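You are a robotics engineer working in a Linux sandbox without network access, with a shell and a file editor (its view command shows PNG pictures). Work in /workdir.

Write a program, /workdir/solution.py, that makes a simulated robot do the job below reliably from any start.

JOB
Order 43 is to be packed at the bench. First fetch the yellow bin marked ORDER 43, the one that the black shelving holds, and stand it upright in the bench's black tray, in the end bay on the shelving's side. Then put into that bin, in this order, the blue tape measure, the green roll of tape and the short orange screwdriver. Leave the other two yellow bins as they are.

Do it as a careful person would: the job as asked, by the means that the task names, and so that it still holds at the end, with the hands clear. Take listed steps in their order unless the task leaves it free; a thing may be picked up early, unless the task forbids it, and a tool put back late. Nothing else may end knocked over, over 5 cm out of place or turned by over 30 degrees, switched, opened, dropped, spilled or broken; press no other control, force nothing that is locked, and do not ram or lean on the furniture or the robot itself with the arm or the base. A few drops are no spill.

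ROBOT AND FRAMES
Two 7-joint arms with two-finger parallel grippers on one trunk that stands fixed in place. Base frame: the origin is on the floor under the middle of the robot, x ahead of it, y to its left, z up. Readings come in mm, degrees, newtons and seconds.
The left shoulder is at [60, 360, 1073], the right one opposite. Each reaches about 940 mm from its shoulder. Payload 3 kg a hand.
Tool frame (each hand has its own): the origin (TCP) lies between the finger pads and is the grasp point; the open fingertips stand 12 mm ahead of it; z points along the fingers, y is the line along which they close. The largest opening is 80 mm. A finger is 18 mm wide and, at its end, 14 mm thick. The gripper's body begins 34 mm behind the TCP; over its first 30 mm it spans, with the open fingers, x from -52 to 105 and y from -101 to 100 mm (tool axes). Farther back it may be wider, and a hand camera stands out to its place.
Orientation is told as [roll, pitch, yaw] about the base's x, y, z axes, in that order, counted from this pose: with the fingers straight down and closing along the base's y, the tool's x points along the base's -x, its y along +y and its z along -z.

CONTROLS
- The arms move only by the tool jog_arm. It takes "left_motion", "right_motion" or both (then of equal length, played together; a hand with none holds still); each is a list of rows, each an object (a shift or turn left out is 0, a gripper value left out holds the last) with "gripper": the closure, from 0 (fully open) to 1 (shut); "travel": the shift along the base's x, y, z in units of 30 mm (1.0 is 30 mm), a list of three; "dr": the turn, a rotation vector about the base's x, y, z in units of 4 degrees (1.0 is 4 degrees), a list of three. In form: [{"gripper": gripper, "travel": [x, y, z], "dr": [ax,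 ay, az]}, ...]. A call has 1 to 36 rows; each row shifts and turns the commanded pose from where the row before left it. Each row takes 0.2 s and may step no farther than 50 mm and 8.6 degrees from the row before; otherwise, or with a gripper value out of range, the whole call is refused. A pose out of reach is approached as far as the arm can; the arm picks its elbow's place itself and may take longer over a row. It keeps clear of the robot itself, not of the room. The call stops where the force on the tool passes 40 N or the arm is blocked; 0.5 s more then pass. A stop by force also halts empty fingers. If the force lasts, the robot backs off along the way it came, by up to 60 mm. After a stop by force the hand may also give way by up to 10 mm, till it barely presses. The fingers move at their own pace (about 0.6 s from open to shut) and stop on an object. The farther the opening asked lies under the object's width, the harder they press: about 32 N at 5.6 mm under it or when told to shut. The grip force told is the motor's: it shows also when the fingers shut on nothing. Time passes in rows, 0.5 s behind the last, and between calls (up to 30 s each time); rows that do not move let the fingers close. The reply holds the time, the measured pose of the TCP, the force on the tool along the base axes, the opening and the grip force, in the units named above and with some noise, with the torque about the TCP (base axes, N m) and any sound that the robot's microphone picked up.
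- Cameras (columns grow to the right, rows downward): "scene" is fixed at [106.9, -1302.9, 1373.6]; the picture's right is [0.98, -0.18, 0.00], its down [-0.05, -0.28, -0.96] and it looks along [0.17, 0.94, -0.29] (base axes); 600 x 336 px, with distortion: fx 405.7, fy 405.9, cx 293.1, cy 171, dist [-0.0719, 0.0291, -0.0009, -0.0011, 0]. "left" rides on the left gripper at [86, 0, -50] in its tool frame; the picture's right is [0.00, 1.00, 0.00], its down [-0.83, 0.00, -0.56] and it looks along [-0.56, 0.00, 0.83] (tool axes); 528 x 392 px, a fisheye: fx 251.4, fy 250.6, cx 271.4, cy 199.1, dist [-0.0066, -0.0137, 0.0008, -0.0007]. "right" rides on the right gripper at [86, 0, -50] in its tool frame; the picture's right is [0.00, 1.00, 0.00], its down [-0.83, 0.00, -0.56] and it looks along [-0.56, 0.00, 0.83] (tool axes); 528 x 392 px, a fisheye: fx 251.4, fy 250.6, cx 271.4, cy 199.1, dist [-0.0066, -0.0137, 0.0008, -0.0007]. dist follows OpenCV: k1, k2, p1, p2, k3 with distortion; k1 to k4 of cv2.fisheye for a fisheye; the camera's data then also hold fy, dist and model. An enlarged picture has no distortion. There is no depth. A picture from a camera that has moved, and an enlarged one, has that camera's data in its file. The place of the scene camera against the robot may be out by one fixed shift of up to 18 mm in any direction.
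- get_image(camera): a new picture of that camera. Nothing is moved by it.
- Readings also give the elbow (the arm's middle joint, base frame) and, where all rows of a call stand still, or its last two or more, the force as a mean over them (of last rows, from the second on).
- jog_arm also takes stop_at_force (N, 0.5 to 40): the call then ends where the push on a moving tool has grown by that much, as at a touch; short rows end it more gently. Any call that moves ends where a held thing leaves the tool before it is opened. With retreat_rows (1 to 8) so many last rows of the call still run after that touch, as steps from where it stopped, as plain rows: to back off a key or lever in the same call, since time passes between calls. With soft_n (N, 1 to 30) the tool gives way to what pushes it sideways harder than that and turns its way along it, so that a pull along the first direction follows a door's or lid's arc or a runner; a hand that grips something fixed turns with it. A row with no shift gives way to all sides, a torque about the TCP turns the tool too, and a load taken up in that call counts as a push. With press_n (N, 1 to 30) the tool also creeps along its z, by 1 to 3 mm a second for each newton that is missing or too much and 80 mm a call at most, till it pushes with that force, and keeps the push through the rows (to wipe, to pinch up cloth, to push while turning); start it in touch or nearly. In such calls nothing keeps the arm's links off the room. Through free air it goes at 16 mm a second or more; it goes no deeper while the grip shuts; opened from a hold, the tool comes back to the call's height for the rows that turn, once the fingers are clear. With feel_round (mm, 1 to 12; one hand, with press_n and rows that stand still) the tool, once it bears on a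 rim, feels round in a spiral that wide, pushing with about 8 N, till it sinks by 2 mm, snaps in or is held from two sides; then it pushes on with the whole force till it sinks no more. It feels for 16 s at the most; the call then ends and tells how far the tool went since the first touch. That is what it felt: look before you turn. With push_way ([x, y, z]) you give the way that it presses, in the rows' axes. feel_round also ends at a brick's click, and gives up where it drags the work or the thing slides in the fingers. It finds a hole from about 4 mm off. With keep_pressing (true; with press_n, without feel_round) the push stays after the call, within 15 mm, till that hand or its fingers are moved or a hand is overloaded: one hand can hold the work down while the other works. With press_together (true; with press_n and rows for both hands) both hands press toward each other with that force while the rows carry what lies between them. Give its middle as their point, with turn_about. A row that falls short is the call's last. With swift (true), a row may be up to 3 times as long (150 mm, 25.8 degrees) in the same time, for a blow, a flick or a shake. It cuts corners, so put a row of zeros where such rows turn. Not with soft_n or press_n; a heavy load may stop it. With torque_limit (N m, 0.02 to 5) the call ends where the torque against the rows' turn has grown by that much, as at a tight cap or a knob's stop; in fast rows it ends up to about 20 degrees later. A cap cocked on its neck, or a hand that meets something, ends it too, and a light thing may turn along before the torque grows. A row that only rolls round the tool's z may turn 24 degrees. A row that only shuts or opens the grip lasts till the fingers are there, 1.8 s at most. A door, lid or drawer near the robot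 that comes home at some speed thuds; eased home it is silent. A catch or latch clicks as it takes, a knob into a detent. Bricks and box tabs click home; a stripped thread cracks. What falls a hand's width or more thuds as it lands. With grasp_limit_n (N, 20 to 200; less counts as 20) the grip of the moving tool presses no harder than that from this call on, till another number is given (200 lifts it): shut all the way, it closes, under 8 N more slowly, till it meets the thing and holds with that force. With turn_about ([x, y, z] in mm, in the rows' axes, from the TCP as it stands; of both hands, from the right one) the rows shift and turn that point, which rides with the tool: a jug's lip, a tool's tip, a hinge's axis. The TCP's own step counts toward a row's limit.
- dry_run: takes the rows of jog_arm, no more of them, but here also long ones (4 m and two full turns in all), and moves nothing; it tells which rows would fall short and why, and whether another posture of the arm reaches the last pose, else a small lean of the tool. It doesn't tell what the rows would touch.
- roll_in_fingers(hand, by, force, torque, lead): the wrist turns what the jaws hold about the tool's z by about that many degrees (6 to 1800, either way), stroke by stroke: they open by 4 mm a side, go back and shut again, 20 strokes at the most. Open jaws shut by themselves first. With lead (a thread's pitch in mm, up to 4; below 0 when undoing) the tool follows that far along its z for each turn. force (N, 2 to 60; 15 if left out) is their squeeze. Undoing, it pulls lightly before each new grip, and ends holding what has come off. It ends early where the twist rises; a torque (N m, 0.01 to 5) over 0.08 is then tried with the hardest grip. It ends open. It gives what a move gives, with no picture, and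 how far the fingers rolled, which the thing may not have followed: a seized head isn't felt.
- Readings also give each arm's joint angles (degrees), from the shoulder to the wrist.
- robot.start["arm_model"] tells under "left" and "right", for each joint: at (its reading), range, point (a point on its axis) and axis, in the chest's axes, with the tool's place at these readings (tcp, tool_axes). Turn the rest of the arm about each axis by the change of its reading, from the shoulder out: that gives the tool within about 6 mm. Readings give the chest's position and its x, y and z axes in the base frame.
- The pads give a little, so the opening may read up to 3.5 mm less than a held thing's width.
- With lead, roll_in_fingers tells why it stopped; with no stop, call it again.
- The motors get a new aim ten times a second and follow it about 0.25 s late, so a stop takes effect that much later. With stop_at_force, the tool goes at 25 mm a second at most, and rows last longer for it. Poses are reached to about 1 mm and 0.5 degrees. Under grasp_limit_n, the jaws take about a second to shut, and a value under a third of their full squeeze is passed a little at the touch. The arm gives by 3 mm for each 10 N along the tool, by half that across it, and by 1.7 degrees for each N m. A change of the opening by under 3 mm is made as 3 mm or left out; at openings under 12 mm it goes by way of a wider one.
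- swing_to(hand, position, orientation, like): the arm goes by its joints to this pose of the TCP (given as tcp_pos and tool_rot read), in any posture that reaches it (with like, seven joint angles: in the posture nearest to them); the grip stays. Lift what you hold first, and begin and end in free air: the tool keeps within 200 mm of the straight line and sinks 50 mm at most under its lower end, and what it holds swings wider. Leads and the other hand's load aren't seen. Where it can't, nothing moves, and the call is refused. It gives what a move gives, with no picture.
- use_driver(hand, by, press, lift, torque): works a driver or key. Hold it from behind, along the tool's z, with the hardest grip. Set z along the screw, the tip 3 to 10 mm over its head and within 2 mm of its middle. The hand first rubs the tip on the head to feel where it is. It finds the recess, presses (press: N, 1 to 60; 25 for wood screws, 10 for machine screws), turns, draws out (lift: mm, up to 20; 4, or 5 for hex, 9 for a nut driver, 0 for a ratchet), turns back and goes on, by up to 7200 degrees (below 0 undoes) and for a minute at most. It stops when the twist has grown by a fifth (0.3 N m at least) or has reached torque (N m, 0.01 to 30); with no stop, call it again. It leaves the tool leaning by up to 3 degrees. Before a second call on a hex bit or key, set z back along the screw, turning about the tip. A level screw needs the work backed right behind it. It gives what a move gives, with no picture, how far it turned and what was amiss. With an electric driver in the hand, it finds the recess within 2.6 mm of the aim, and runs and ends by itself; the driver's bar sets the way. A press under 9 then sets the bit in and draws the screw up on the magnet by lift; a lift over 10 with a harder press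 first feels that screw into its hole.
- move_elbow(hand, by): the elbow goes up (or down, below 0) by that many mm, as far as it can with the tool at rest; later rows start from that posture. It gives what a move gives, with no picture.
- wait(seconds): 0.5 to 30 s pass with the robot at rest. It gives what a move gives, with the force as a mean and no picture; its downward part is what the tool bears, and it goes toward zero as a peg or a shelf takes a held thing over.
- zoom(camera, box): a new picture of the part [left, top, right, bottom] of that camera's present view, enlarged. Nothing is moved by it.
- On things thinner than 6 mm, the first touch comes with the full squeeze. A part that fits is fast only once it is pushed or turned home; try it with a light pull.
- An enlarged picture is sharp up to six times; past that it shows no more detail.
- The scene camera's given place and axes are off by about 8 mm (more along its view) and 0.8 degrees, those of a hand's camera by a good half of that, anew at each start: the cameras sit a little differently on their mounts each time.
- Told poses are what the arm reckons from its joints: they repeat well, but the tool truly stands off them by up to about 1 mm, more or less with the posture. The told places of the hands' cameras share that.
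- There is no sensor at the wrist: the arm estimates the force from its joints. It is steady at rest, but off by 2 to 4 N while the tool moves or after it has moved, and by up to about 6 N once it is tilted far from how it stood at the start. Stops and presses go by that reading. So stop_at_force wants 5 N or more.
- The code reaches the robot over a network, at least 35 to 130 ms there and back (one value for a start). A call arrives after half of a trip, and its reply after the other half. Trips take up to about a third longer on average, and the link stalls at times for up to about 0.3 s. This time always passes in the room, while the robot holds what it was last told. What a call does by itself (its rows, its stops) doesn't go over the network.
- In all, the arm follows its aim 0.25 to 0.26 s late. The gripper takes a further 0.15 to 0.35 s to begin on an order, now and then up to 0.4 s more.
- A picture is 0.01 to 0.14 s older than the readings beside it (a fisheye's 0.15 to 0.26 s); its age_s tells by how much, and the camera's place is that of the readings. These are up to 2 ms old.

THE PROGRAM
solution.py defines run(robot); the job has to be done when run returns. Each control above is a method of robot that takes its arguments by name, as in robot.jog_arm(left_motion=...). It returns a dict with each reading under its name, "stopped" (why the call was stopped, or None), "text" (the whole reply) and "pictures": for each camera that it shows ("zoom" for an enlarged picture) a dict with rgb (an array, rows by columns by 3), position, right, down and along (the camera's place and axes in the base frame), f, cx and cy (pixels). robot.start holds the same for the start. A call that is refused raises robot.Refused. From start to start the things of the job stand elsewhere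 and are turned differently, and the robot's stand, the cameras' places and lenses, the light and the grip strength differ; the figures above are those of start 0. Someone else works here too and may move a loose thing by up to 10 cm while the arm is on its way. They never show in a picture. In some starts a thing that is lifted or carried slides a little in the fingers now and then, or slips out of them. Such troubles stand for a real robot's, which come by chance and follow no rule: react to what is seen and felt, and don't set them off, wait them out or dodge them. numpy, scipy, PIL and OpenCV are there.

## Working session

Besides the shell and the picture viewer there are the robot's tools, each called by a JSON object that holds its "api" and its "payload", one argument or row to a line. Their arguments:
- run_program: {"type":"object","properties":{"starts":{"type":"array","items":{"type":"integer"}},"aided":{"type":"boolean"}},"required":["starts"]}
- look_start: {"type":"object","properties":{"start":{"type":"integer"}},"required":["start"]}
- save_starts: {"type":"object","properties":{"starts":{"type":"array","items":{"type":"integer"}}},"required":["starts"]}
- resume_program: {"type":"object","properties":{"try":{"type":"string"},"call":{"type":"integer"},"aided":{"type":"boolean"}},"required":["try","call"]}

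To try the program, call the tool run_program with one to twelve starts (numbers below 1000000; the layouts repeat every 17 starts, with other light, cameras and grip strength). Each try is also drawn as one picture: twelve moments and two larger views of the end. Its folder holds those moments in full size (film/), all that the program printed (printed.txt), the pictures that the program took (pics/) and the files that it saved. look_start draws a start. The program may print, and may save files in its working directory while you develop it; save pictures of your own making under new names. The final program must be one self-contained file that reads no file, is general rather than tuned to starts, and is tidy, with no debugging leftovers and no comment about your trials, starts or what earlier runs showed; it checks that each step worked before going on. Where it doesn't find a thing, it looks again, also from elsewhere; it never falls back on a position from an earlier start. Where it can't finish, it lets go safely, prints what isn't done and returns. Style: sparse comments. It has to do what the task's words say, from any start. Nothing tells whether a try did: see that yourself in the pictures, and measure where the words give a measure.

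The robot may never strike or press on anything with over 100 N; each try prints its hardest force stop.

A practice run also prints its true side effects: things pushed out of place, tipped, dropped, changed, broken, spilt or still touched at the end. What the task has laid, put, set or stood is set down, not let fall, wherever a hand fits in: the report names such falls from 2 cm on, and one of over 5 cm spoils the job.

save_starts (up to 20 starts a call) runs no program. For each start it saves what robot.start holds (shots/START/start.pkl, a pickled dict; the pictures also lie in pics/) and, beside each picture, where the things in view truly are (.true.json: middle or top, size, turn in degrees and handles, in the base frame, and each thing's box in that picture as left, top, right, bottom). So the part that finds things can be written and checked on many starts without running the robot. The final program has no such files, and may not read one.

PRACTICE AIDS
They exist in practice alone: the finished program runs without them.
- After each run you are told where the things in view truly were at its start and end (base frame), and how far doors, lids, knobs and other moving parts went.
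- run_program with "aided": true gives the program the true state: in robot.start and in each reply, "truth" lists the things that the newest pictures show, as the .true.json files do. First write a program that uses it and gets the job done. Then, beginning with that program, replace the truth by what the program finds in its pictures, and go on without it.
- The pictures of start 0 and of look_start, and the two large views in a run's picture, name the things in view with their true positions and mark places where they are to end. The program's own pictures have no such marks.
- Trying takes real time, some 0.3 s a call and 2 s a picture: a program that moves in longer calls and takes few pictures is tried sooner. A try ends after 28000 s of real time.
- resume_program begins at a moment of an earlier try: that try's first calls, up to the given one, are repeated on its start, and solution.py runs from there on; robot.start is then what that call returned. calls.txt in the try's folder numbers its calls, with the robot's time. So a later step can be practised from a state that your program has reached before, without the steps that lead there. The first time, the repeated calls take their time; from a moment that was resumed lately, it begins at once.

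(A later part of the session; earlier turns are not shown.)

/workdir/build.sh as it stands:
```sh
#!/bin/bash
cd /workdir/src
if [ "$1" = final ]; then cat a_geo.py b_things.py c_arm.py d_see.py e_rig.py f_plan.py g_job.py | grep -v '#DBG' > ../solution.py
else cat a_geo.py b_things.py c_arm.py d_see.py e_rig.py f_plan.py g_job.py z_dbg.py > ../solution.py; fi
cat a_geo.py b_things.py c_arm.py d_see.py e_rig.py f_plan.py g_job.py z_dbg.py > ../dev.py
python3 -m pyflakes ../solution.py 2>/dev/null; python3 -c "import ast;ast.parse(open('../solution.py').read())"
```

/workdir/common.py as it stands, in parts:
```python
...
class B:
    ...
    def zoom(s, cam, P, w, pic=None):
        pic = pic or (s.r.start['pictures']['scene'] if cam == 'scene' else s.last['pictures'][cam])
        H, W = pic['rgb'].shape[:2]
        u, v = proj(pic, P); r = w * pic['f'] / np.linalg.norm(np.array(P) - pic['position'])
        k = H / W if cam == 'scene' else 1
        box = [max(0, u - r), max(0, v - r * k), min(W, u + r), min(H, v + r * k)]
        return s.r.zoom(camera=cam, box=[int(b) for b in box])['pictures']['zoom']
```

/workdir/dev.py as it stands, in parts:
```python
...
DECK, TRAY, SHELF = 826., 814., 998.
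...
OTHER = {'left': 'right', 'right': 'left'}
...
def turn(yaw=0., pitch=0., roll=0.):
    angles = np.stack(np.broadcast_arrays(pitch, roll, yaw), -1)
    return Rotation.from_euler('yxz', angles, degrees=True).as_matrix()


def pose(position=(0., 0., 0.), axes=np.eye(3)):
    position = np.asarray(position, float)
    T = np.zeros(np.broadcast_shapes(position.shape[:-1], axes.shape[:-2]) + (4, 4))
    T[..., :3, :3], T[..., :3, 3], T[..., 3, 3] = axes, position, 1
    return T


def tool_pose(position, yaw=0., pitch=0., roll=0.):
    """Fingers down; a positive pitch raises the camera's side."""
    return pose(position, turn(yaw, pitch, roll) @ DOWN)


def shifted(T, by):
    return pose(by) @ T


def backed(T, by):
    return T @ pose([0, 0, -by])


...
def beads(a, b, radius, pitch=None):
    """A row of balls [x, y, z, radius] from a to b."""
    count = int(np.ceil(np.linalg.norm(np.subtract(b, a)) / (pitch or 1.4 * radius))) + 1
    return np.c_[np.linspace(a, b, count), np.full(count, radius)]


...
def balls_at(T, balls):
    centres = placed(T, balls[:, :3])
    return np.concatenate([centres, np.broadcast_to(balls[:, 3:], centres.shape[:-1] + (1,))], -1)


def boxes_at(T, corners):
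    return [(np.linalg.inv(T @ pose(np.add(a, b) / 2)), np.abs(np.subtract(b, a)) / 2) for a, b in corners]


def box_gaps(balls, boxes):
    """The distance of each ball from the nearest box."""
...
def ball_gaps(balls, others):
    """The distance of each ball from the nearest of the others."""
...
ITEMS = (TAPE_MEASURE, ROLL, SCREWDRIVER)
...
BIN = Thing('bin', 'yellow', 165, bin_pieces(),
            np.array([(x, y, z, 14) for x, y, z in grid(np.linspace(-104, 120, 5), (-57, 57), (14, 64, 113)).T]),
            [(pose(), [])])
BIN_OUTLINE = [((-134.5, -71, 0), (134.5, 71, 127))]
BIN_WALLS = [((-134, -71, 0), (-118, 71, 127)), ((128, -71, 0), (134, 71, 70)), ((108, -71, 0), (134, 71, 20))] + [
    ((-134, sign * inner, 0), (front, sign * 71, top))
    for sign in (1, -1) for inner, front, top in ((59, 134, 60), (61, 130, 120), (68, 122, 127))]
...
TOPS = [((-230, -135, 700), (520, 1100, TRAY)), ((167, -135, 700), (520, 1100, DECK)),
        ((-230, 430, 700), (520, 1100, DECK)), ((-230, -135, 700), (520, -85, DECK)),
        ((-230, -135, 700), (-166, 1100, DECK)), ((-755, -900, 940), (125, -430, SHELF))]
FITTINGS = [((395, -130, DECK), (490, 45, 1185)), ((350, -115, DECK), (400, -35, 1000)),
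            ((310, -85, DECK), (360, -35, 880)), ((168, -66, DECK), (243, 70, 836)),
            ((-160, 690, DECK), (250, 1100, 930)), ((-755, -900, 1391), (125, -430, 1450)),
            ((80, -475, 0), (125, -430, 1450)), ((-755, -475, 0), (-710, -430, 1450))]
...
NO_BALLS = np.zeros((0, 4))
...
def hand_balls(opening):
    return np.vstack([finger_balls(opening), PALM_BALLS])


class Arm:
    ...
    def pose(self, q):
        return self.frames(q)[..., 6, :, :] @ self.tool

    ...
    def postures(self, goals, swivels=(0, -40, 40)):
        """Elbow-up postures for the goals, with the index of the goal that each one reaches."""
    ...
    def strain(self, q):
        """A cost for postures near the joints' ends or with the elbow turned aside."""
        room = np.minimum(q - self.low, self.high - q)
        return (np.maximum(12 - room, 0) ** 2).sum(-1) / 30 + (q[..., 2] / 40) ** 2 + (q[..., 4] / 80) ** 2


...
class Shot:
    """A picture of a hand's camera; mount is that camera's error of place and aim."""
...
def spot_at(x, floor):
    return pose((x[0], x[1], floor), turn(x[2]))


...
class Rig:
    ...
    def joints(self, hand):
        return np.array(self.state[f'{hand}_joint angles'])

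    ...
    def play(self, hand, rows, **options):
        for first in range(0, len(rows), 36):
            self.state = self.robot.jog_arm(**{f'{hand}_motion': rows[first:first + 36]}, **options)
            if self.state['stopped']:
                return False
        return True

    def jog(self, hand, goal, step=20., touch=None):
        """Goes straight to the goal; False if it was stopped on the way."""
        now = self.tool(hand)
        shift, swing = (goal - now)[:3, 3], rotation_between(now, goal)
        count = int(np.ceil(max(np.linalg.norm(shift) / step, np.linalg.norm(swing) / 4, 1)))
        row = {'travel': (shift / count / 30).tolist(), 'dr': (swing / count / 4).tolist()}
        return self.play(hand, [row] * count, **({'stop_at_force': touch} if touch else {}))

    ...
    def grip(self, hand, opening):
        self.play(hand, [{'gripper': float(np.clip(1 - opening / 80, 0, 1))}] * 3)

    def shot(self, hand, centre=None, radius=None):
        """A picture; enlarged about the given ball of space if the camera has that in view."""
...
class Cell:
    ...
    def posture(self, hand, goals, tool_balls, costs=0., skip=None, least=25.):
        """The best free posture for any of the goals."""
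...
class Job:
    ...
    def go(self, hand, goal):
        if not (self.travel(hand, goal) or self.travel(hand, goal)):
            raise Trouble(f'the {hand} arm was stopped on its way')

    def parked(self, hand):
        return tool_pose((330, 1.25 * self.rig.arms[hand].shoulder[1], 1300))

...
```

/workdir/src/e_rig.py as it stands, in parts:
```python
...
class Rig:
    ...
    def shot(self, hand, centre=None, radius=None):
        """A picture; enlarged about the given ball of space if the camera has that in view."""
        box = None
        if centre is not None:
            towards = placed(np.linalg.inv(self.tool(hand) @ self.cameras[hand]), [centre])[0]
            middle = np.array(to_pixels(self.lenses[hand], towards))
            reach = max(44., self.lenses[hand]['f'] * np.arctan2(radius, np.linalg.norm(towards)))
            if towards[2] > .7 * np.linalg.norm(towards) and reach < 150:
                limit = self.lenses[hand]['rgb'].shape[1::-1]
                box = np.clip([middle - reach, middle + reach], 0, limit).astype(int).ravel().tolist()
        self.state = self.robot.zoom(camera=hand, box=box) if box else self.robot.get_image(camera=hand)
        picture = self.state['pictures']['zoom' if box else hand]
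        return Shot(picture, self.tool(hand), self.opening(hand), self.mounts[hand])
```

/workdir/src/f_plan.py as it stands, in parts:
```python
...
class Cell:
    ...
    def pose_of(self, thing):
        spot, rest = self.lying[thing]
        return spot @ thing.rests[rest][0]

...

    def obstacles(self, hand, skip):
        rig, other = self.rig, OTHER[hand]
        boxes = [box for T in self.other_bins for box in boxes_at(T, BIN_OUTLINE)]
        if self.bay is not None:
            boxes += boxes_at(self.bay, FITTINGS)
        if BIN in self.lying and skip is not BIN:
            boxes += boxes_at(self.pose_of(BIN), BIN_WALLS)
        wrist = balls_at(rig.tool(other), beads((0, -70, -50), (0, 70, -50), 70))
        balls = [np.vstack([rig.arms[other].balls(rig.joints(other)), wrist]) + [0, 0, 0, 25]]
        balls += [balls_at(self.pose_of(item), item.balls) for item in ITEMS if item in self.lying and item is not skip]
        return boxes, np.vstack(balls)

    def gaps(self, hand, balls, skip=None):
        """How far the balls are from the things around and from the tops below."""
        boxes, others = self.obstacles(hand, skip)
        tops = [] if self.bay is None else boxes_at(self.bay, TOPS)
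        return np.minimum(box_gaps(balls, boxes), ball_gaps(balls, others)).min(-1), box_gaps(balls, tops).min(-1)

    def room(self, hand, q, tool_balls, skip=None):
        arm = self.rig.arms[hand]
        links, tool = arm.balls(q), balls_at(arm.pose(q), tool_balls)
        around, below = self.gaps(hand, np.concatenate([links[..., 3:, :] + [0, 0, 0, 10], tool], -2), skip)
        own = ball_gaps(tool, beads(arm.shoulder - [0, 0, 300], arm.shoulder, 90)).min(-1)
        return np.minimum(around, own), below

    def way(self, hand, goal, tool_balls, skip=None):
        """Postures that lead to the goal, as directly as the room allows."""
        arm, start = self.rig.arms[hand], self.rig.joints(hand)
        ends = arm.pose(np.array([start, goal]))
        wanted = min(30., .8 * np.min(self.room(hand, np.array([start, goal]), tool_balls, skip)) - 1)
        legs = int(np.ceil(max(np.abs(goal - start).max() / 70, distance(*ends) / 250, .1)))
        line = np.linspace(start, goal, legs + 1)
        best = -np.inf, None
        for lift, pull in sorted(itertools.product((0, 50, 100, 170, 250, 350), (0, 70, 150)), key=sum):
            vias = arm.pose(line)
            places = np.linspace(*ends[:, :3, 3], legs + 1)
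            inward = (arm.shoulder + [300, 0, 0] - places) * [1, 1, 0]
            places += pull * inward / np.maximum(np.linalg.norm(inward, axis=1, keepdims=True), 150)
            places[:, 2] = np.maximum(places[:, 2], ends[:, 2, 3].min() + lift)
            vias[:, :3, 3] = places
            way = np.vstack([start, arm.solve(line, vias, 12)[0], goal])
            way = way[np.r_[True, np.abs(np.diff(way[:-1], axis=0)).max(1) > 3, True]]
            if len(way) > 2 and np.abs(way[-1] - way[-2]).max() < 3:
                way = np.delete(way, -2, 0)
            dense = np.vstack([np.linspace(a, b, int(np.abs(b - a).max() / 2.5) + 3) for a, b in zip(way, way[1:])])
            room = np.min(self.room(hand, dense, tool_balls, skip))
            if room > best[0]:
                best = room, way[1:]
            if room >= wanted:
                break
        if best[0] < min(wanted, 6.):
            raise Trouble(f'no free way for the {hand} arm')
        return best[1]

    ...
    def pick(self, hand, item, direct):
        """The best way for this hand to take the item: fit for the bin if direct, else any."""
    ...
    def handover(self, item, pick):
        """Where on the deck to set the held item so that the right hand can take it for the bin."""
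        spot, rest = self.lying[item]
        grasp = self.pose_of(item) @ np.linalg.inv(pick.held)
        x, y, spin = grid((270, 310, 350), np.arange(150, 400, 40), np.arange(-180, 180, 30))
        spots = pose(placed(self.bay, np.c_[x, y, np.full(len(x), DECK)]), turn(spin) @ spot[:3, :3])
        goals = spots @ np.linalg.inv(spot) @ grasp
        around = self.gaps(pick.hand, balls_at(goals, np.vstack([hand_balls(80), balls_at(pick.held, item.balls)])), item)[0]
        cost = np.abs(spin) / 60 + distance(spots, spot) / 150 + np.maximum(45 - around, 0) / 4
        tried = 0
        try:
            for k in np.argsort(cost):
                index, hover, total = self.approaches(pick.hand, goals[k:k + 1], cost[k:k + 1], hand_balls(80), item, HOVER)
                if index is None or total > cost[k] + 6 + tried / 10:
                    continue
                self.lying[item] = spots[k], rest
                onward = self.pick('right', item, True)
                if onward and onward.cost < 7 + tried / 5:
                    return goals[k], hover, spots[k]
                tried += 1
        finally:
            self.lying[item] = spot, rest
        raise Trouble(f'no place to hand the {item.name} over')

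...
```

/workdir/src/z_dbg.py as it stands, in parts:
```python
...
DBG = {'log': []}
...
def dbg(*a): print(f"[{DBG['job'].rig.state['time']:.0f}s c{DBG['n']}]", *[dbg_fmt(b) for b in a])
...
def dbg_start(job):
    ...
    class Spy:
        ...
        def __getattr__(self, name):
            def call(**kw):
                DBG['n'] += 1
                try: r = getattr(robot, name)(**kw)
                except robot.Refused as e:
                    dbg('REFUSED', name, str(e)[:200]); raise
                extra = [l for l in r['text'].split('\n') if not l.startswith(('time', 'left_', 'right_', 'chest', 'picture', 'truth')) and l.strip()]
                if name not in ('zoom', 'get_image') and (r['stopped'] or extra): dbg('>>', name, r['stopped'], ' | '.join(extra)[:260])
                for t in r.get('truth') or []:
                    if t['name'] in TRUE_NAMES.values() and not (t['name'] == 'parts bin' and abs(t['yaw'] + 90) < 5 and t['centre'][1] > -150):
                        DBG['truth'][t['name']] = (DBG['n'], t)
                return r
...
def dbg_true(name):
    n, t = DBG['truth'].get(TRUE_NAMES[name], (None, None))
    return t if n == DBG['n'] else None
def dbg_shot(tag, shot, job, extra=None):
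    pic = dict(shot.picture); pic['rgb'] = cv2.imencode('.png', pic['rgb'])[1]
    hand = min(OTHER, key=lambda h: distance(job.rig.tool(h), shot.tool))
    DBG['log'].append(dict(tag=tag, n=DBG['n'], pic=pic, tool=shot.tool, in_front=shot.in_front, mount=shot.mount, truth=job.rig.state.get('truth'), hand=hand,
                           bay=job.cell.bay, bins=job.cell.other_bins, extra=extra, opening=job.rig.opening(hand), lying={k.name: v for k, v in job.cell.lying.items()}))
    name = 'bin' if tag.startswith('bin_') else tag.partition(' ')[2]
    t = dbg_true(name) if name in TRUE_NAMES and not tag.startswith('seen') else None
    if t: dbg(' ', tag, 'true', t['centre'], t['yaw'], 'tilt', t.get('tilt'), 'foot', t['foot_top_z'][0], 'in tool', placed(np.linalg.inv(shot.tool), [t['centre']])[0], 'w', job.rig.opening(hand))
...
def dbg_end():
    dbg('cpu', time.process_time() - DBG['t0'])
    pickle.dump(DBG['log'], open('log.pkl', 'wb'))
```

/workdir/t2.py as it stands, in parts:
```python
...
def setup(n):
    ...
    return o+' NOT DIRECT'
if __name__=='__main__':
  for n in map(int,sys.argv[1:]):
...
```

```bash
cd /workdir; python3 - <<'E'
s=open('src/f_plan.py').read()
a=s.index("    def obstacles("); b=s.index("    def way(")
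s=s[:a]+'''    def gaps(self, balls, skip=None):
        """How far the balls are from the things around and from the tops below."""
        boxes, tops = [box for T in self.other_bins for box in boxes_at(T, BIN_OUTLINE)], []
        if self.bay is not None:
            boxes += boxes_at(self.bay, FITTINGS)
            tops += boxes_at(self.bay, TOPS)
        if BIN in self.lying and skip is not BIN:
            boxes += boxes_at(self.pose_of(BIN), BIN_WALLS)
        items = [balls_at(self.pose_of(item), item.balls) for item in ITEMS if item in self.lying and item is not skip]
        around = np.minimum(box_gaps(balls, boxes), ball_gaps(balls, np.vstack([NO_BALLS, *items])))
        return around.min(-1), box_gaps(balls, tops).min(-1)

    def room(self, hand, q, tool_balls, skip=None, other_arm=NO_BALLS):
        arm = self.rig.arms[hand]
        tool = balls_at(arm.pose(q), tool_balls)
        balls = np.concatenate([arm.balls(q)[..., 3:, :] + [0, 0, 0, 10], tool], -2)
        around, below = self.gaps(balls, skip)
        own = ball_gaps(tool, beads(arm.shoulder - [0, 0, 300], arm.shoulder, 90)).min(-1)
        return np.min([around, own, ball_gaps(balls, other_arm).min(-1)], 0), below

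'''+s[b:]
s=s.replace('''        ends = arm.pose(np.array([start, goal]))
''','''        ends, other = arm.pose(np.array([start, goal])), OTHER[hand]
        other_arm = np.vstack([self.rig.arms[other].balls(self.rig.joints(other)) + [0, 0, 0, 20],
                               balls_at(self.rig.tool(other), beads((0, -60, -60), (0, 60, -60), 100))])
''').replace("tool_balls, skip)) - 1)","tool_balls, skip, other_arm)) - 1)").replace("self.room(hand, dense, tool_balls, skip))","self.room(hand, dense, tool_balls, skip, other_arm))")
s=s.replace("self.gaps(hand, ","self.gaps(").replace("self.gaps(pick.hand, ","self.gaps(")
open('src/f_plan.py','w').write(s)
E
./build.sh; export OMP_NUM_THREADS=1 OPENBLAS_NUM_THREADS=1; (python3 t2.py 0 1 2 3 4 5 6 7 8 > o1.txt 2>&1 &  python3 t2.py 9 10 11 12 13 14 15 16 > o2.txt 2>&1; wait); cat o1.txt o2.txt | grep -E "\[l|TROUBLE|Error|NOT"
```

```text
0 scre  [l relay 2.5 [53, 10, 0] w35 sk0] ->[270. 350.] [r D 6.7 [-97, 25, 0] w35 sk0] drop [-9. 28. 42.] p20 t-20 0.9s
2 roll  [l relay 2.6 [-136, 10, 0] w62 sk0] ->[350. 390.] [r D 3.5 [-146, 15, 0] w62 sk0] drop [-9. 20. 46.] p15 t-23 1.4s
3 scre  [l relay 5.3 [-145, 30, 0] w35 sk-10] ->[310. 390.] [r D 3.7 [-135, 15, 0] w35 sk0] drop [-9. 30. 48.] p25 t-17 1.0s
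4 scre  [l relay 2.7 [-139, 10, 0] w35 sk0] ->[350. 390.] [r D 3.2 [41, -10, 0] w35 sk0] drop [-9. 26. 46.] p20 t6 0.5s
5 roll  [l relay 4.7 [-176, 30, 0] w62 sk0] ->[310. 390.] [r D 2.6 [164, 10, 0] w62 sk0] drop [-9. 20. 46.] p15 t-21 1.6s
8 scre  [l relay 20.4 [-146, 40, 8] w35 sk-30] ->[310. 310.] [r D 6.8 [-116, 25, 0] w35 sk0] drop [-9. 28. 42.] p20 t-20 1.6s
9 scre  [l relay 23.7 [-150, 40, 8] w35 sk-40] ->[310. 350.] [r D 6.8 [-110, 25, 0] w35 sk0] drop [-9. 28. 42.] p20 t-20 2.5s
11 scre  [l relay 6.4 [151, 30, 0] w35 sk10] ->[350. 310.] [r D 3.3 [141, 20, 0] w35 sk0] drop [-9. 28. 42.] p20 t-19 1.7s
13 roll  [l relay 2.6 [-133, 10, 0] w62 sk0] ->[350. 390.] [r D 6.1 [-143, 25, 0] w62 sk0] drop [-9. 20. 46.] p15 t-19 2.1s
13 scre  [l relay 18.6 [156, 40, 0] w27 sk0] ->[350. 270.] [r D 3.2 [156, 15, 0] w35 sk0] drop [-9. 30. 48.] p25 t-17 2.1s
16 tape  [l relay 22.2 [-167, 10, 0] w70 sk0] ->[310. 230.] [r D 2.7 [-77, 20, 0] w32 sk0] drop [75. 20. 52.] p15 t6 1.0s
16 roll  [l relay 3.3 [-157, 20, 0] w62 sk0] ->[310. 350.] [r D 5.0 [-137, 20, 0] w62 sk0] drop [-9. 20. 46.] p15 t-21 3.8s
```

{"api": "run_program", "payload": {
  "starts": [14],
  "aided": true
}}

```text
start 14: the program crashed; ended at 11 s after 5 calls; force stops 0; side effects: none; picture: runs/008_start14/film.png
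truly, at the start (base frame, mm): parts bin middle [120.0, -833.0, 1061.0], turned -179.0 degrees; right tray bay top [433.0, -306.0, 814.0], turned -90.0 degrees; tape measure middle [755.0, -7.0, 859.0], turned 28.0 degrees; yellow bin top [120.0, -819.0, 1002.0], turned -179.0 degrees; insulating tape middle [868.0, -71.0, 835.0], turned -98.0 degrees; stubby screwdriver middle [747.0, -80.0, 842.0], turned -6.0 degrees
truly, at the end (base frame, mm): parts bin middle [120.0, -833.0, 1061.0], turned -179.0 degrees; right tray bay top [433.0, -306.0, 814.0], turned -90.0 degrees; tape measure middle [755.0, -7.0, 859.0], turned 28.0 degrees; yellow bin top [120.0, -819.0, 1002.0], turned -179.0 degrees; insulating tape middle [868.0, -71.0, 835.0], turned -98.0 degrees; stubby screwdriver middle [747.0, -80.0, 842.0], turned -6.0 degrees
[0s c1] >> jog_arm None left joints allow a turn about the tool's z of: [360.0, -230.0]
[3s c2] >> jog_arm None right joints allow a turn about the tool's z of: [220.0, -200.0]
Traceback (most recent call last):
  File "solution.py", line 1123, in run
    job.survey()
    ~~~~~~~~~~^^
  File "solution.py", line 865, in survey
    shot = self.look('right', (*point, 900), (0, -20), (10, 20), (520,))
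  File "solution.py", line 841, in look
    return self.rig.shot(hand)
           ~~~~~~~~~~~~~^^^^^^
  File "solution.py", line 598, in shot
    return Shot(picture, self.tool(hand), self.opening(hand), self.mounts[hand])
                         ~~~~~~~~~^^^^^^
  File "solution.py", line 552, in tool
    axes = Rotation.from_euler('xyz', self.state[f'{hand}_tool_rot'], degrees=True).as_matrix()
                                      ~~~~~~~~~~^^^^^^^^^^^^^^^^^^^^
KeyError: 'right_tool_rot'

During handling of the above exception, another exception occurred:

Traceback (most recent call last):
  File "solution.py", line 1131, in run
    dbg_end()  #DBG
    ~~~~~~~^^
  File "solution.py", line 1180, in dbg_end
    dbg('cpu', time.process_time() - DBG['t0'])
    ~~~^^^^^^^^^^^^^^^^^^^^^^^^^^^^^^^^^^^^^^^^
  File "solution.py", line 1142, in dbg
    def dbg(*a): print(f"[{DBG['job'].rig.state['time']:.0f}s c{DBG['n']}]", *[dbg_fmt(b) for b in a])
                           ~~~~~~~~~~~~~~~~~~~~^^^^^^^^
KeyError: 'time'
```

```bash
cd /workdir; python3 - <<'E'
s=open('src/e_rig.py').read()
s=s.replace('''        self.state = self.robot.zoom(camera=hand, box=box) if box else self.robot.get_image(camera=hand)
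        picture = self.state['pictures']['zoom' if box else hand]
''','''        reply = self.robot.zoom(camera=hand, box=box) if box else self.robot.get_image(camera=hand)
        picture = reply['pictures']['zoom' if box else hand]
''')
open('src/e_rig.py','w').write(s)
s=open('src/z_dbg.py').read()
s=s.replace("truth=job.rig.state.get('truth')","truth=DBG.get('last')").replace("                for t in r.get('truth') or []:","                DBG['last'] = r.get('truth')\n                for t in r.get('truth') or []:").replace("'picture', 'truth'))","'picture', 'truth', 'left joints allow', 'right joints allow'))")
open('src/z_dbg.py','w').write(s)
E
./build.sh; wc -l src/*
```

```text
  109 src/a_geo.py
  103 src/b_things.py
  116 src/c_arm.py
  207 src/d_see.py
   65 src/e_rig.py
  204 src/f_plan.py
  327 src/g_job.py
   51 src/z_dbg.py
 1182 total
```

{"api": "run_program", "payload": {
  "starts": [14],
  "aided": true
}}

```text
start 14: the program ran to its end; ended at 201 s after 124 calls; force stops 0; side effects: none; picture: runs/009_start14/film.png
truly, at the start (base frame, mm): parts bin middle [120.0, -833.0, 1061.0], turned -179.0 degrees; right tray bay top [433.0, -306.0, 814.0], turned -90.0 degrees; tape measure middle [755.0, -7.0, 859.0], turned 28.0 degrees; yellow bin top [120.0, -819.0, 1002.0], turned -179.0 degrees; insulating tape middle [868.0, -71.0, 835.0], turned -98.0 degrees; stubby screwdriver middle [747.0, -80.0, 842.0], turned -6.0 degrees
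truly, at the end (base frame, mm): parts bin middle [520.0, -302.0, 891.0], turned 90.0 degrees; right tray bay top [433.0, -306.0, 814.0], turned -90.0 degrees; tape measure middle [755.0, -7.0, 859.0], turned 28.0 degrees; yellow bin top [543.0, -302.0, 835.0], turned 90.0 degrees; insulating tape middle [868.0, -71.0, 835.0], turned -98.0 degrees; stubby screwdriver middle [747.0, -80.0, 842.0], turned -6.0 degrees; rugged tablet middle [864.0, -348.0, 1021.0], turned -90.0 degrees; clamp lever middle [830.0, -408.0, 930.0], turned to 0.0 degrees (shut 0.0, open 75.0); tablet holder middle [874.0, -349.0, 912.0], slid to -0.0 (shut 0.0, open 60.0); parts bin middle [419.0, -134.0, 877.0], turned -89.0 degrees
truly, parts that move: clamp lever turns from 0 (shut) to 75 (open) degrees: 0 at the start, 0 to 0 on the way, 0 at the end; tablet holder slides from 0 (shut) to 60 (open) mm: -0 at the start, -0 to -0 on the way, -0 at the end
77.2 rest 0 fit 1.03 err [3.6 4.2] 2.8 tilt 9
[138s c84] seen bin [ 516.4 -308.6  814. ] 174.8 rest 0 fit 0.85 err [-4.6 -6.6] -5.2 tilt 9
[139s c86] seen bin [ 518.6 -303.   814. ] 177.0 rest 0 fit 0.84 err [-2.4 -1. ] -3.0 tilt 9
[142s c89] >> jog_arm stopped in row 12 (right hand): the force on the tool changed by as much as was asked; the commanded pose now lies on the row's line, as far along as the tool got stopped in row 12 (right hand): the force on the tool changed by as much as was asked; the commanded pose now lies on the row's line, as far along as the tool got
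[145s c89] bin grasp failed stopped in row 12 (right hand): the force on the tool changed by as much as was asked; the commanded pose now lies on the row's line, as far along as the tool got 47.90
[156s c96] seen bin [ 524.7 -297.1  814. ] -177.1 rest 0 fit 1.03 err [3.7 4.9] 2.9 tilt 9
[164s c100] seen bin [ 516.7 -310.4  814. ] 175.0 rest 0 fit 0.85 err [-4.3 -8.4] -5.0 tilt 9
[165s c102] seen bin [ 519.1 -303.4  814. ] 177.4 rest 0 fit 0.83 err [-1.9 -1.4] -2.6 tilt 9
[168s c105] >> jog_arm stopped in row 12 (right hand): the force on the tool changed by as much as was asked; the commanded pose now lies on the row's line, as far along as the tool got stopped in row 12 (right hand): the force on the tool changed by as much as was asked; the commanded pose now lies on the row's line, as far along as the tool got
[171s c105] bin grasp failed stopped in row 12 (right hand): the force on the tool changed by as much as was asked; the commanded pose now lies on the row's line, as far along as the tool got 47.90
[182s c112] seen bin [ 523.7 -296.8  814. ] -177.0 rest 0 fit 1.03 err [3.7 5.2] 3.0 tilt 9
[189s c116] seen bin [ 515.9 -308.5  814. ] 175.0 rest 0 fit 0.85 err [-4.1 -6.5] -5.0 tilt 9
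[191s c118] seen bin [ 518.5 -301.9  814. ] 177.4 rest 0 fit 0.84 err [-1.5  0.1] -2.6 tilt 9
[194s c121] >> jog_arm stopped in row 12 (right hand): the force on the tool changed by as much as was asked; the commanded pose now lies on the row's line, as far along as the tool got stopped in row 12 (right hand): the force on the tool changed by as much as was asked; the commanded pose now lies on the row's line, as far along as the tool got
[197s c121] bin grasp failed stopped in row 12 (right hand): the force on the tool changed by as much as was asked; the commanded pose now lies on the row's line, as far along as the tool got 47.90
Not done: the bin could not be stood in its bay
[201s c124] cpu 12.04
```

```bash
cd /workdir; head -20 runs/009_start14/printed.txt | cut -c1-260
```

```text
[11s c5] pair [419.7 -44.2 814. ] 0.15 0.95
[23s c14] mount right [-3.1  2.9  8.3  0.3 -0.4  0.1] 0.98
[30s c17] bay [ 435.2 -306.1    0. ] (([ 420.7 -133.9  814. ] 0.52) ([422.6  32.8 814. ] 0.27))
[35s c21] seen bin [ 118.7 -834.1  998. ] -89.6 rest 0 fit 0.97 err [-1.3 -1.1] -0.6 tilt 0
[40s c24] seen bin [ 119.9 -832.5  998. ] -89.9 rest 0 fit 0.98 err [-0.1  0.5] -0.9 tilt 0
[46s c28]   bin_at true (120.00 -833.00 1061.00) -179.00 tilt 0 foot 998.00 in tool [  -0.5 -109.    84.6] w 47.90
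[49s c29] bin grip 16.00 22.60
[50s c31]   bin_lifted true (120.00 -832.00 1097.00) -179.00 tilt 0 foot 1032.00 in tool [  -0.2 -109.9   83.5] w 15.80
[59s c37]   bin_above true (448.00 -306.00 1061.00) 90.00 tilt 3 foot 990.00 in tool [   0.8 -105.4   89.1] w 16.30
[59s c38] >> jog_arm stopped in row 8 (right hand): the held thing left the tool; the commanded pose is now the measured one heard: thud | stopped in row 8 (right hand): the held thing left the tool; the commanded pose is now the measured one
[61s c39]   bin_low true (492.00 -302.00 890.00) 91.00 tilt 7 foot 810.00 in tool [  3.6 -41.9 157.7] w 0.00
[66s c41] >> jog_arm stopped in row 5 (right hand): the force on the tool changed by as much as was asked; the commanded pose now lies on the row's line, as far along as the tool got stopped in row 5 (right hand): the force on the tool changed by as much as wa
[67s c41] lowered right above goal [ 0.9 -0.1 23.3] expected 10 stopped in row 5 (right hand): the force on the tool changed by as much as was asked; the commanded pose now lies on the row's line, as far along as the tool got
[67s c41] bin set stopped in row 5 (right hand): the force on the tool changed by as much as was asked; the commanded pose now lies on the row's line, as far along as the tool got 0.00
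[78s c48] seen bin [ 524.9 -298.1  814. ] -177.4 rest 0 fit 1.03 err [3.9 3.9] 2.6 tilt 9
[86s c52] seen bin [ 517.2 -309.9  814. ] 174.9 rest 0 fit 0.85 err [-3.8 -7.9] -5.1 tilt 9
[88s c54] seen bin [ 519.5 -301.3  814. ] 177.3 rest 0 fit 0.84 err [-1.5  0.7] -2.7 tilt 9
[91s c57] >> jog_arm stopped in row 12 (right hand): the force on the tool changed by as much as was asked; the commanded pose now lies on the row's line, as far along as the tool got stopped in row 12 (right hand): the force on the tool changed by as much as 
[94s c57] bin grasp failed stopped in row 12 (right hand): the force on the tool changed by as much as was asked; the commanded pose now lies on the row's line, as far along as the tool got 47.90
[105s c64] seen bin [ 524.4 -298.5  814. ] -177.5 rest 0 fit 1.03 err [3.4 3.5] 2.5 tilt 9
```

View /workdir/runs/009_start14/film.png

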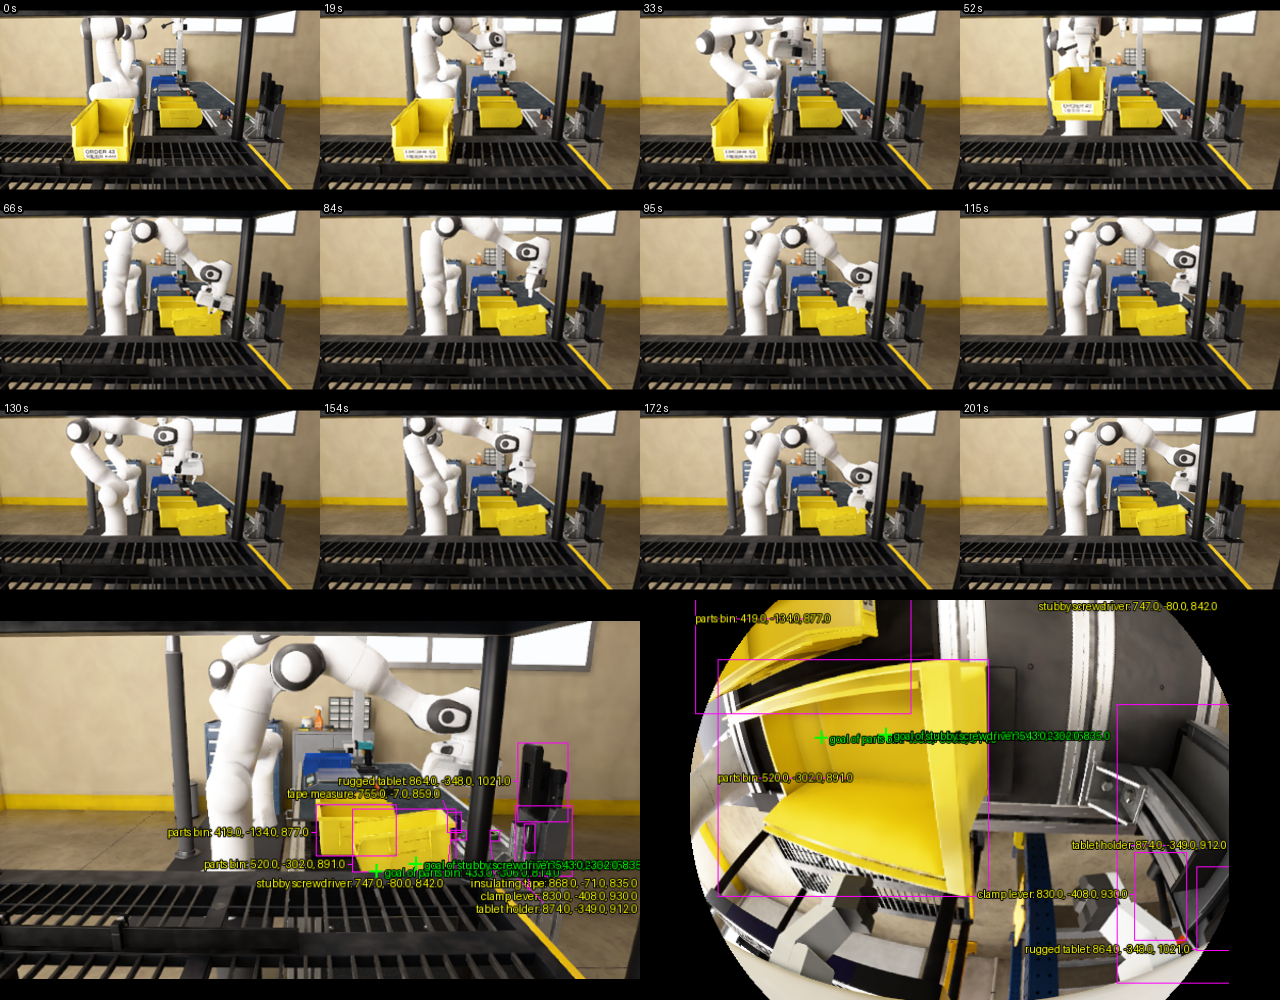

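```bash
cd /workdir; cat > t3.py <<'E'
from t2 import *
for n in (14,0):
    job=setup(n); rig,cell=job.rig,job.cell; arm=rig.arms['right']
    Ts=cell.bay@pose((-313,-527,SHELF),turn(-89)); cell.lying[BIN]=Ts,0
    for side in (-1,1):
      for f in (-5,-25):
        for pitch in (10,15,20,25):
            depth=min(25,44*np.cos(np.radians(pitch))-52*np.sin(np.radians(pitch))-4)
            rel=tool_pose((f,side*66,127-depth),180,pitch)
            o=f'{n} s{side} f{f} p{pitch} d{depth:.0f}:'
            for name,T in (('shelf',Ts),('+15',shifted(Ts,(0,0,15))),('up45',Ts@rel@pose((0,0,-45))@np.linalg.inv(rel)),('bay0',cell.bay@pose((15,0,TRAY))),('bay180',cell.bay@pose((10,0,TRAY),turn(180)))):
                q,_=arm.postures((T@rel)[None])
                if len(q):
                    r=np.minimum(*cell.room('right',q,hand_balls(30),BIN)); k=np.argmax(np.minimum(r,30)-arm.strain(q)); o+=f' {name} {r[k]:.0f}'+(f' {q[k].round().astype(int).tolist()}' if name in('shelf','bay0') else '')
                else: o+=f' {name} -'
            if n==14 or pitch==15: print(o)
E
python3 t3.py; ls runs/005_start4/pics | grep png | tr '\n' ' '
```

```text
14 s-1 f-5 p10 d25: shelf -6 [-91, -20, 0, 138, 0, 52, -182] +15 -21 up45 -50 bay0 66 [-3, -14, 1, 165, 2, 19, -183] bay180 -3
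14 s-1 f-5 p15 d25: shelf -2 [-91, -22, 0, 142, 1, 45, -182] +15 -17 up45 -45 bay0 - bay180 -3
14 s-1 f-5 p20 d20: shelf -1 [-91, -25, 0, 145, 1, 39, -183] +15 -16 up45 -42 bay0 - bay180 -2
14 s-1 f-5 p25 d14: shelf 3 [-91, -27, 0, 148, 1, 33, -183] +15 -12 up45 -22 bay0 - bay180 0
14 s-1 f-25 p10 d25: shelf -6 [-91, -24, 0, 142, 0, 52, -182] +15 -21 up45 -50 bay0 - bay180 -3
14 s-1 f-25 p15 d25: shelf -2 [-91, -26, 0, 145, 1, 46, -182] +15 -17 up45 -45 bay0 - bay180 -3
14 s-1 f-25 p20 d20: shelf 0 [-91, -29, 0, 148, 1, 40, -183] +15 -14 up45 -27 bay0 - bay180 -2
14 s-1 f-25 p25 d14: shelf 9 [-91, -31, 0, 151, 1, 34, -183] +15 -3 up45 -4 bay0 - bay180 0
14 s1 f-5 p10 d25: shelf -6 [-74, -17, 0, 136, -3, 52, -163] +15 -21 up45 -50 bay0 -3 [24, -11, -8, 161, -12, 21, -152] bay180 66
14 s1 f-5 p15 d25: shelf -2 [-74, -19, 0, 139, -6, 46, -162] +15 -17 up45 -45 bay0 -3 [24, -12, -10, 164, -23, 14, -143] bay180 66
14 s1 f-5 p20 d20: shelf -1 [-74, -22, 0, 142, -8, 40, -160] +15 -16 up45 -40 bay0 -2 [21, -12, -9, 165, -38, 10, -131] bay180 66
14 s1 f-5 p25 d14: shelf 3 [-74, -24, 0, 145, -11, 35, -157] +15 -11 up45 -20 bay0 0 [16, -13, -8, 164, -58, 6, -115] bay180 67
14 s1 f-25 p10 d25: shelf -6 [-73, -21, 0, 139, -4, 52, -163] +15 -21 up45 -50 bay0 -3 [25, -14, -8, 165, -14, 21, -150] bay180 66
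14 s1 f-25 p15 d25: shelf -2 [-73, -23, 0, 143, -6, 46, -161] +15 -17 up45 -44 bay0 -3 [73, -28, -65, 162, -65, 30, -114] bay180 66
14 s1 f-25 p20 d20: shelf 1 [-73, -25, 0, 146, -8, 41, -159] +15 -14 up45 -25 bay0 -2 [77, -35, -69, 163, -79, 35, -104] bay180 66
14 s1 f-25 p25 d14: shelf 11 [-74, -27, 1, 148, -11, 35, -157] +15 -2 up45 -2 bay0 0 [80, -44, -72, 164, -91, 43, -98] bay180 67
0 s-1 f-5 p15 d25: shelf -2 [-84, -31, 0, 150, -2, 47, -174] +15 -17 up45 -45 bay0 66 [11, -6, -8, 159, -8, 13, -168] bay180 -3
0 s-1 f-25 p15 d25: shelf -2 [-83, -36, 0, 153, -2, 48, -173] +15 -17 up45 -45 bay0 66 [11, -10, -7, 162, -10, 12, -167] bay180 -3
0 s1 f-5 p15 d25: shelf -2 [-65, -25, 0, 144, -8, 47, -152] +15 -17 up45 -45 bay0 -3 [28, -2, -7, 152, -20, 16, -142] bay180 66
0 s1 f-25 p15 d25: shelf -2 [-65, -28, 0, 147, -8, 48, -151] +15 -17 up45 -44 bay0 -3 [29, -5, -8, 155, -22, 16, -139] bay180 66
000_left.png 000_right.png 000_scene.png 006_scene.png 007_zoom.png 009_scene.png 010_zoom.png 012_scene.png 013_zoom.png 015_scene.png 016_zoom.png 018_scene.png 019_zoom.png 020_right.png 023_scene.png 024_zoom.png 
```

```bash
cd /workdir; python3 - <<'E'
import cv2,numpy as np
a=cv2.imread('runs/009_start14/pics/028_right.png'); b=cv2.imread('runs/009_start14/pics/031_right.png'); c=cv2.imread('runs/009_start14/pics/037_right.png')
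d=cv2.imread('runs/004_start4/pics/005_zoom.png')
ims=[cv2.resize(i[180:392,110:430],None,fx=2,fy=2,interpolation=cv2.INTER_CUBIC) for i in (a,b,c)]+[cv2.resize(d,(640,424))]
cv2.imwrite('pics/a.png',np.vstack([np.hstack(ims[:2]),np.hstack(ims[2:])]))
E
```

```text
[ WARN:0@0.014] global loadsave.cpp:275 findDecoder imread_('runs/009_start14/pics/028_right.png'): can't open/read file: check file path/integrity
[ WARN:0@0.014] global loadsave.cpp:275 findDecoder imread_('runs/009_start14/pics/031_right.png'): can't open/read file: check file path/integrity
[ WARN:0@0.014] global loadsave.cpp:275 findDecoder imread_('runs/009_start14/pics/037_right.png'): can't open/read file: check file path/integrity
Traceback (most recent call last):
  File "<stdin>", line 4, in <module>
TypeError: 'NoneType' object is not subscriptable
```

View /workdir/pics/a.png

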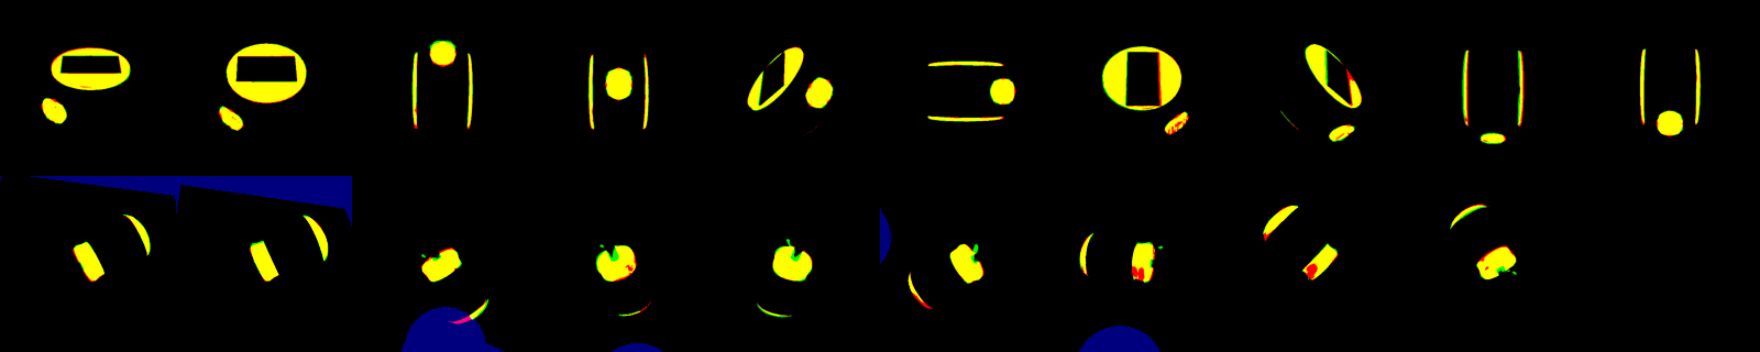

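```bash
cd /workdir; cat > lg.py <<'E'
from dev import *
def load(run):
    L=pickle.load(open(f'runs/{run}/log.pkl','rb'))
    for e in L:
        e['pic']['rgb']=cv2.imdecode(e['pic']['rgb'],1)
        s=Shot(e['pic'],e['tool'],e['opening'],e['mount']); e['shot']=s
    return L
def sheet(ims,cols,out='pics/a.png',scale=1,tags=None):
    ims=[cv2.resize(np.ascontiguousarray(i),None,fx=scale,fy=scale,interpolation=cv2.INTER_AREA if scale<1 else cv2.INTER_CUBIC) for i in ims]
    h=max(i.shape[0] for i in ims); w=max(i.shape[1] for i in ims); M=np.zeros((h*((len(ims)+cols-1)//cols),w*cols,3),np.uint8)
    for k,i in enumerate(ims):
        M[k//cols*h:k//cols*h+i.shape[0],k%cols*w:k%cols*w+i.shape[1]]=i
        if tags: cv2.putText(M,tags[k],(k%cols*w+3,k//cols*h+13),0,.45,(0,255,255),1)
    cv2.imwrite(out,M)
if __name__=='__main__':
    import sys,re
    L=[e for e in load(sys.argv[1]) if re.search(sys.argv[2],f"{e['n']} {e['tag']}")]
    sheet([e['pic']['rgb'][:,:,::-1] for e in L],int(sys.argv[3]),scale=float(sys.argv[4]),tags=[f"{e['n']} {e['tag']}" for e in L])
E
python3 - <<'E'
from lg import *
L=[e for e in load('009_start14') if e['tag'] in('bin_at','bin_lifted','bin_above','bin_low')]
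ims=[cv2.resize(e['pic']['rgb'][190:392,110:430,::-1],None,fx=1.7,fy=1.7,interpolation=cv2.INTER_CUBIC) for e in L]
ims+=[cv2.resize(cv2.imread(f'runs/{f}_zoom.png'),(544,343)) for f in ('005_start4/pics/007','005_start4/pics/010','005_start4/pics/019','004_start4/pics/017','004_start4/pics/010')]
sheet(ims,3)
E
```

```text
(no output)
```

View /workdir/pics/a.png

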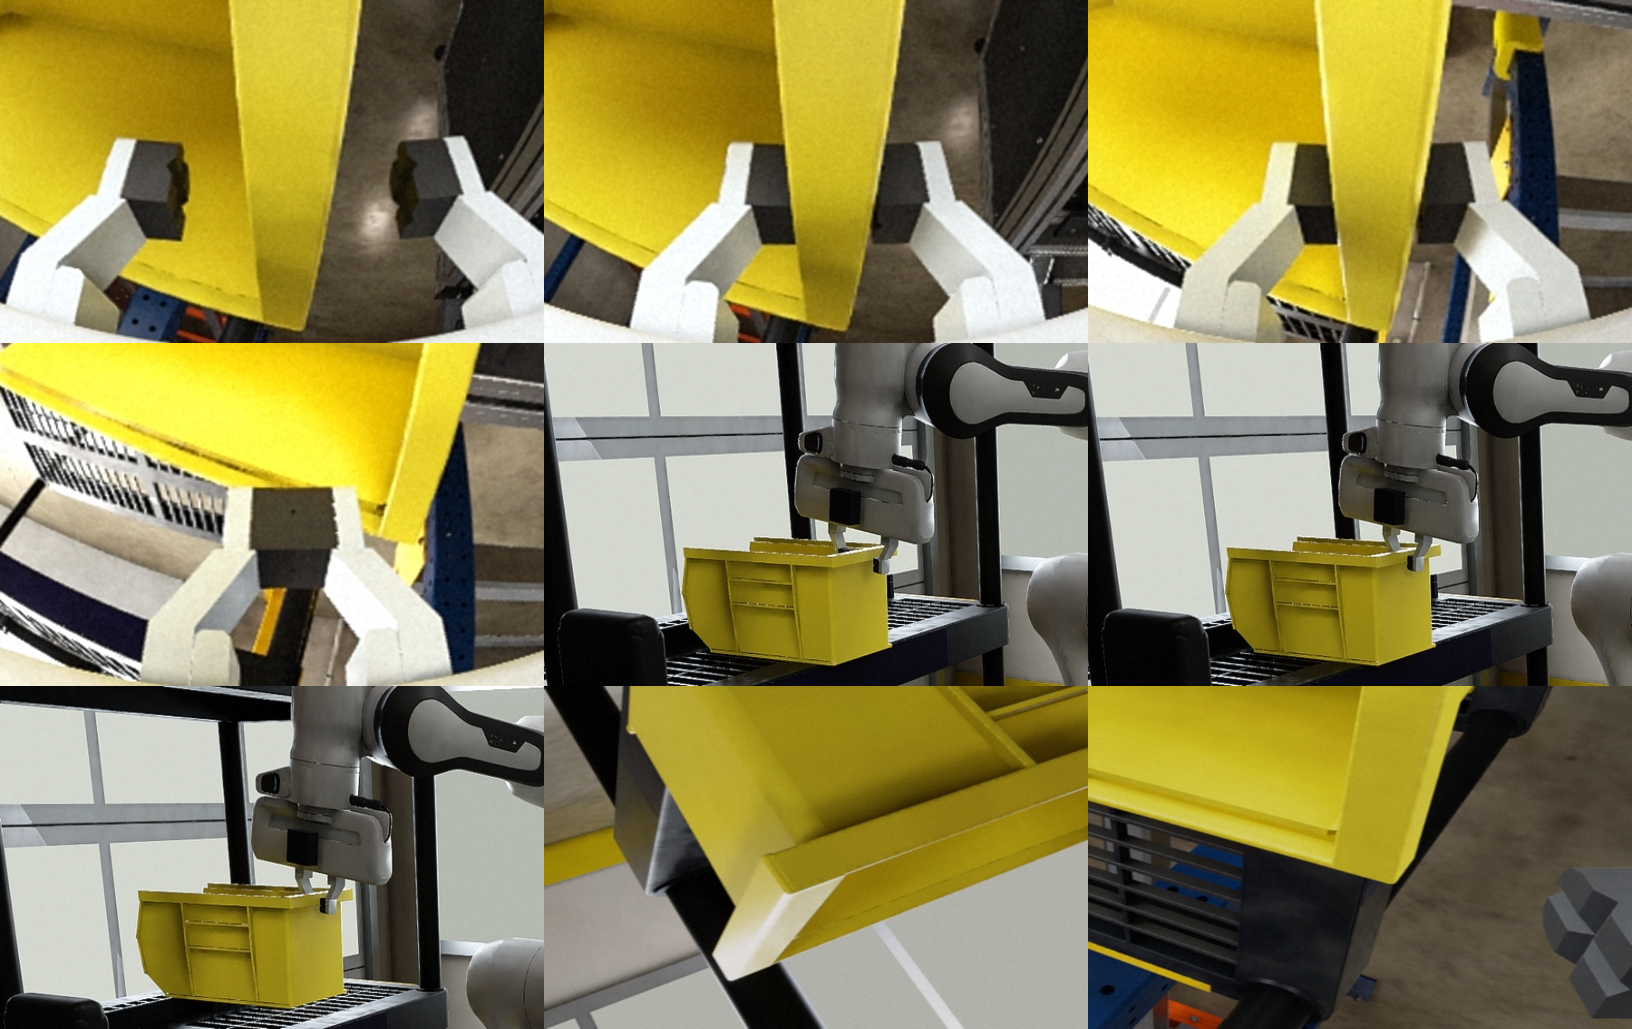

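```bash
cd /workdir; cat > ex.py <<'E'

def run(robot):
    job = Job(robot); dbg_start(job); rig, cell = job.rig, job.cell
    for hand in OTHER:
        level = job.parked(hand); level[2, 3] = max(level[2, 3], rig.tool(hand)[2, 3] + 20); rig.jog(hand, level, 35)
    T = {t['name']: t for t in robot.start['truth']}
    cell.bay = pose(np.array(T['right tray bay']['top']) * [1, 1, 0])
    t = T['parts bin']
    def see(tag):
        sh = rig.shot('right'); dbg_shot('bin_' + tag, sh, job); return dbg_true('bin')
    first = True
    for f, h, lean, opening in VARIANTS:
        cell.lying[BIN] = spot_at((*t['centre'][:2], t['yaw'] + 90), SHELF), 0
        grasp = cell.pose_of(BIN) @ tool_pose((f, 0, h), 90, 0, -lean)
        dbg('VARIANT', f, h, lean, opening)
        if first:
            job.go('right', cell.posture('right', backed(grasp, 70)[None], hand_balls(48), skip=BIN, least=0)); first = False
        rig.grip('right', 60); rig.jog('right', backed(grasp, 70)); rig.jog('right', grasp, 5, touch=9)
        rig.grip('right', opening); dbg('grip', rig.opening('right'), rig.state['right_grasp_force'], rig.state['right_wrist_force'])
        up = shifted(grasp, (0, 0, 45)); rig.jog('right', up, 6); see('lift')
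        for k in range(2):
            rows = [{'travel': [1.2, 0, 0], 'dr': [0, 0, -1.5]}] * 3 + [{'travel': [0, .6, .5]}] * 2 + [{'travel': [0, -.6, -.5]}] * 2 + [{'travel': [-1.2, 0, 0], 'dr': [0, 0, 1.5]}] * 3
            rig.play('right', rows * 3); see('shake'); dbg('F', rig.state['right_wrist_force'], rig.state['right_moment'], rig.state['right_grasp_force'])
        rig.jog('right', shifted(grasp, (0, 0, -2)), 3, touch=7); rig.grip('right', 60); rig.jog('right', backed(grasp, 70)); t = see('down')
    dbg_end()
VARIANTS = [(-120, 99, 0, 0), (-120, 100, 8, 0), (-122, 106, 26, 14), (-126.5, 122, 0, 0), (-126.5, 118, 8, 0)]
E
./build.sh; cat dev.py ex.py > solution.py; sed -i "s/dbg('>>', name, r\['stopped'\], ' | '.join(extra)\[:260\])/dbg('>>', name, ' | '.join(extra).replace('the commanded pose now lies on the row'+chr(39)+'s line, as far along as the tool got','').replace('the force on the tool changed by as much as was asked','TOUCH')[:200] if extra else r['stopped'])/" src/z_dbg.py; ./build.sh; cat dev.py ex.py > solution.py
```

```text
(no output)
```

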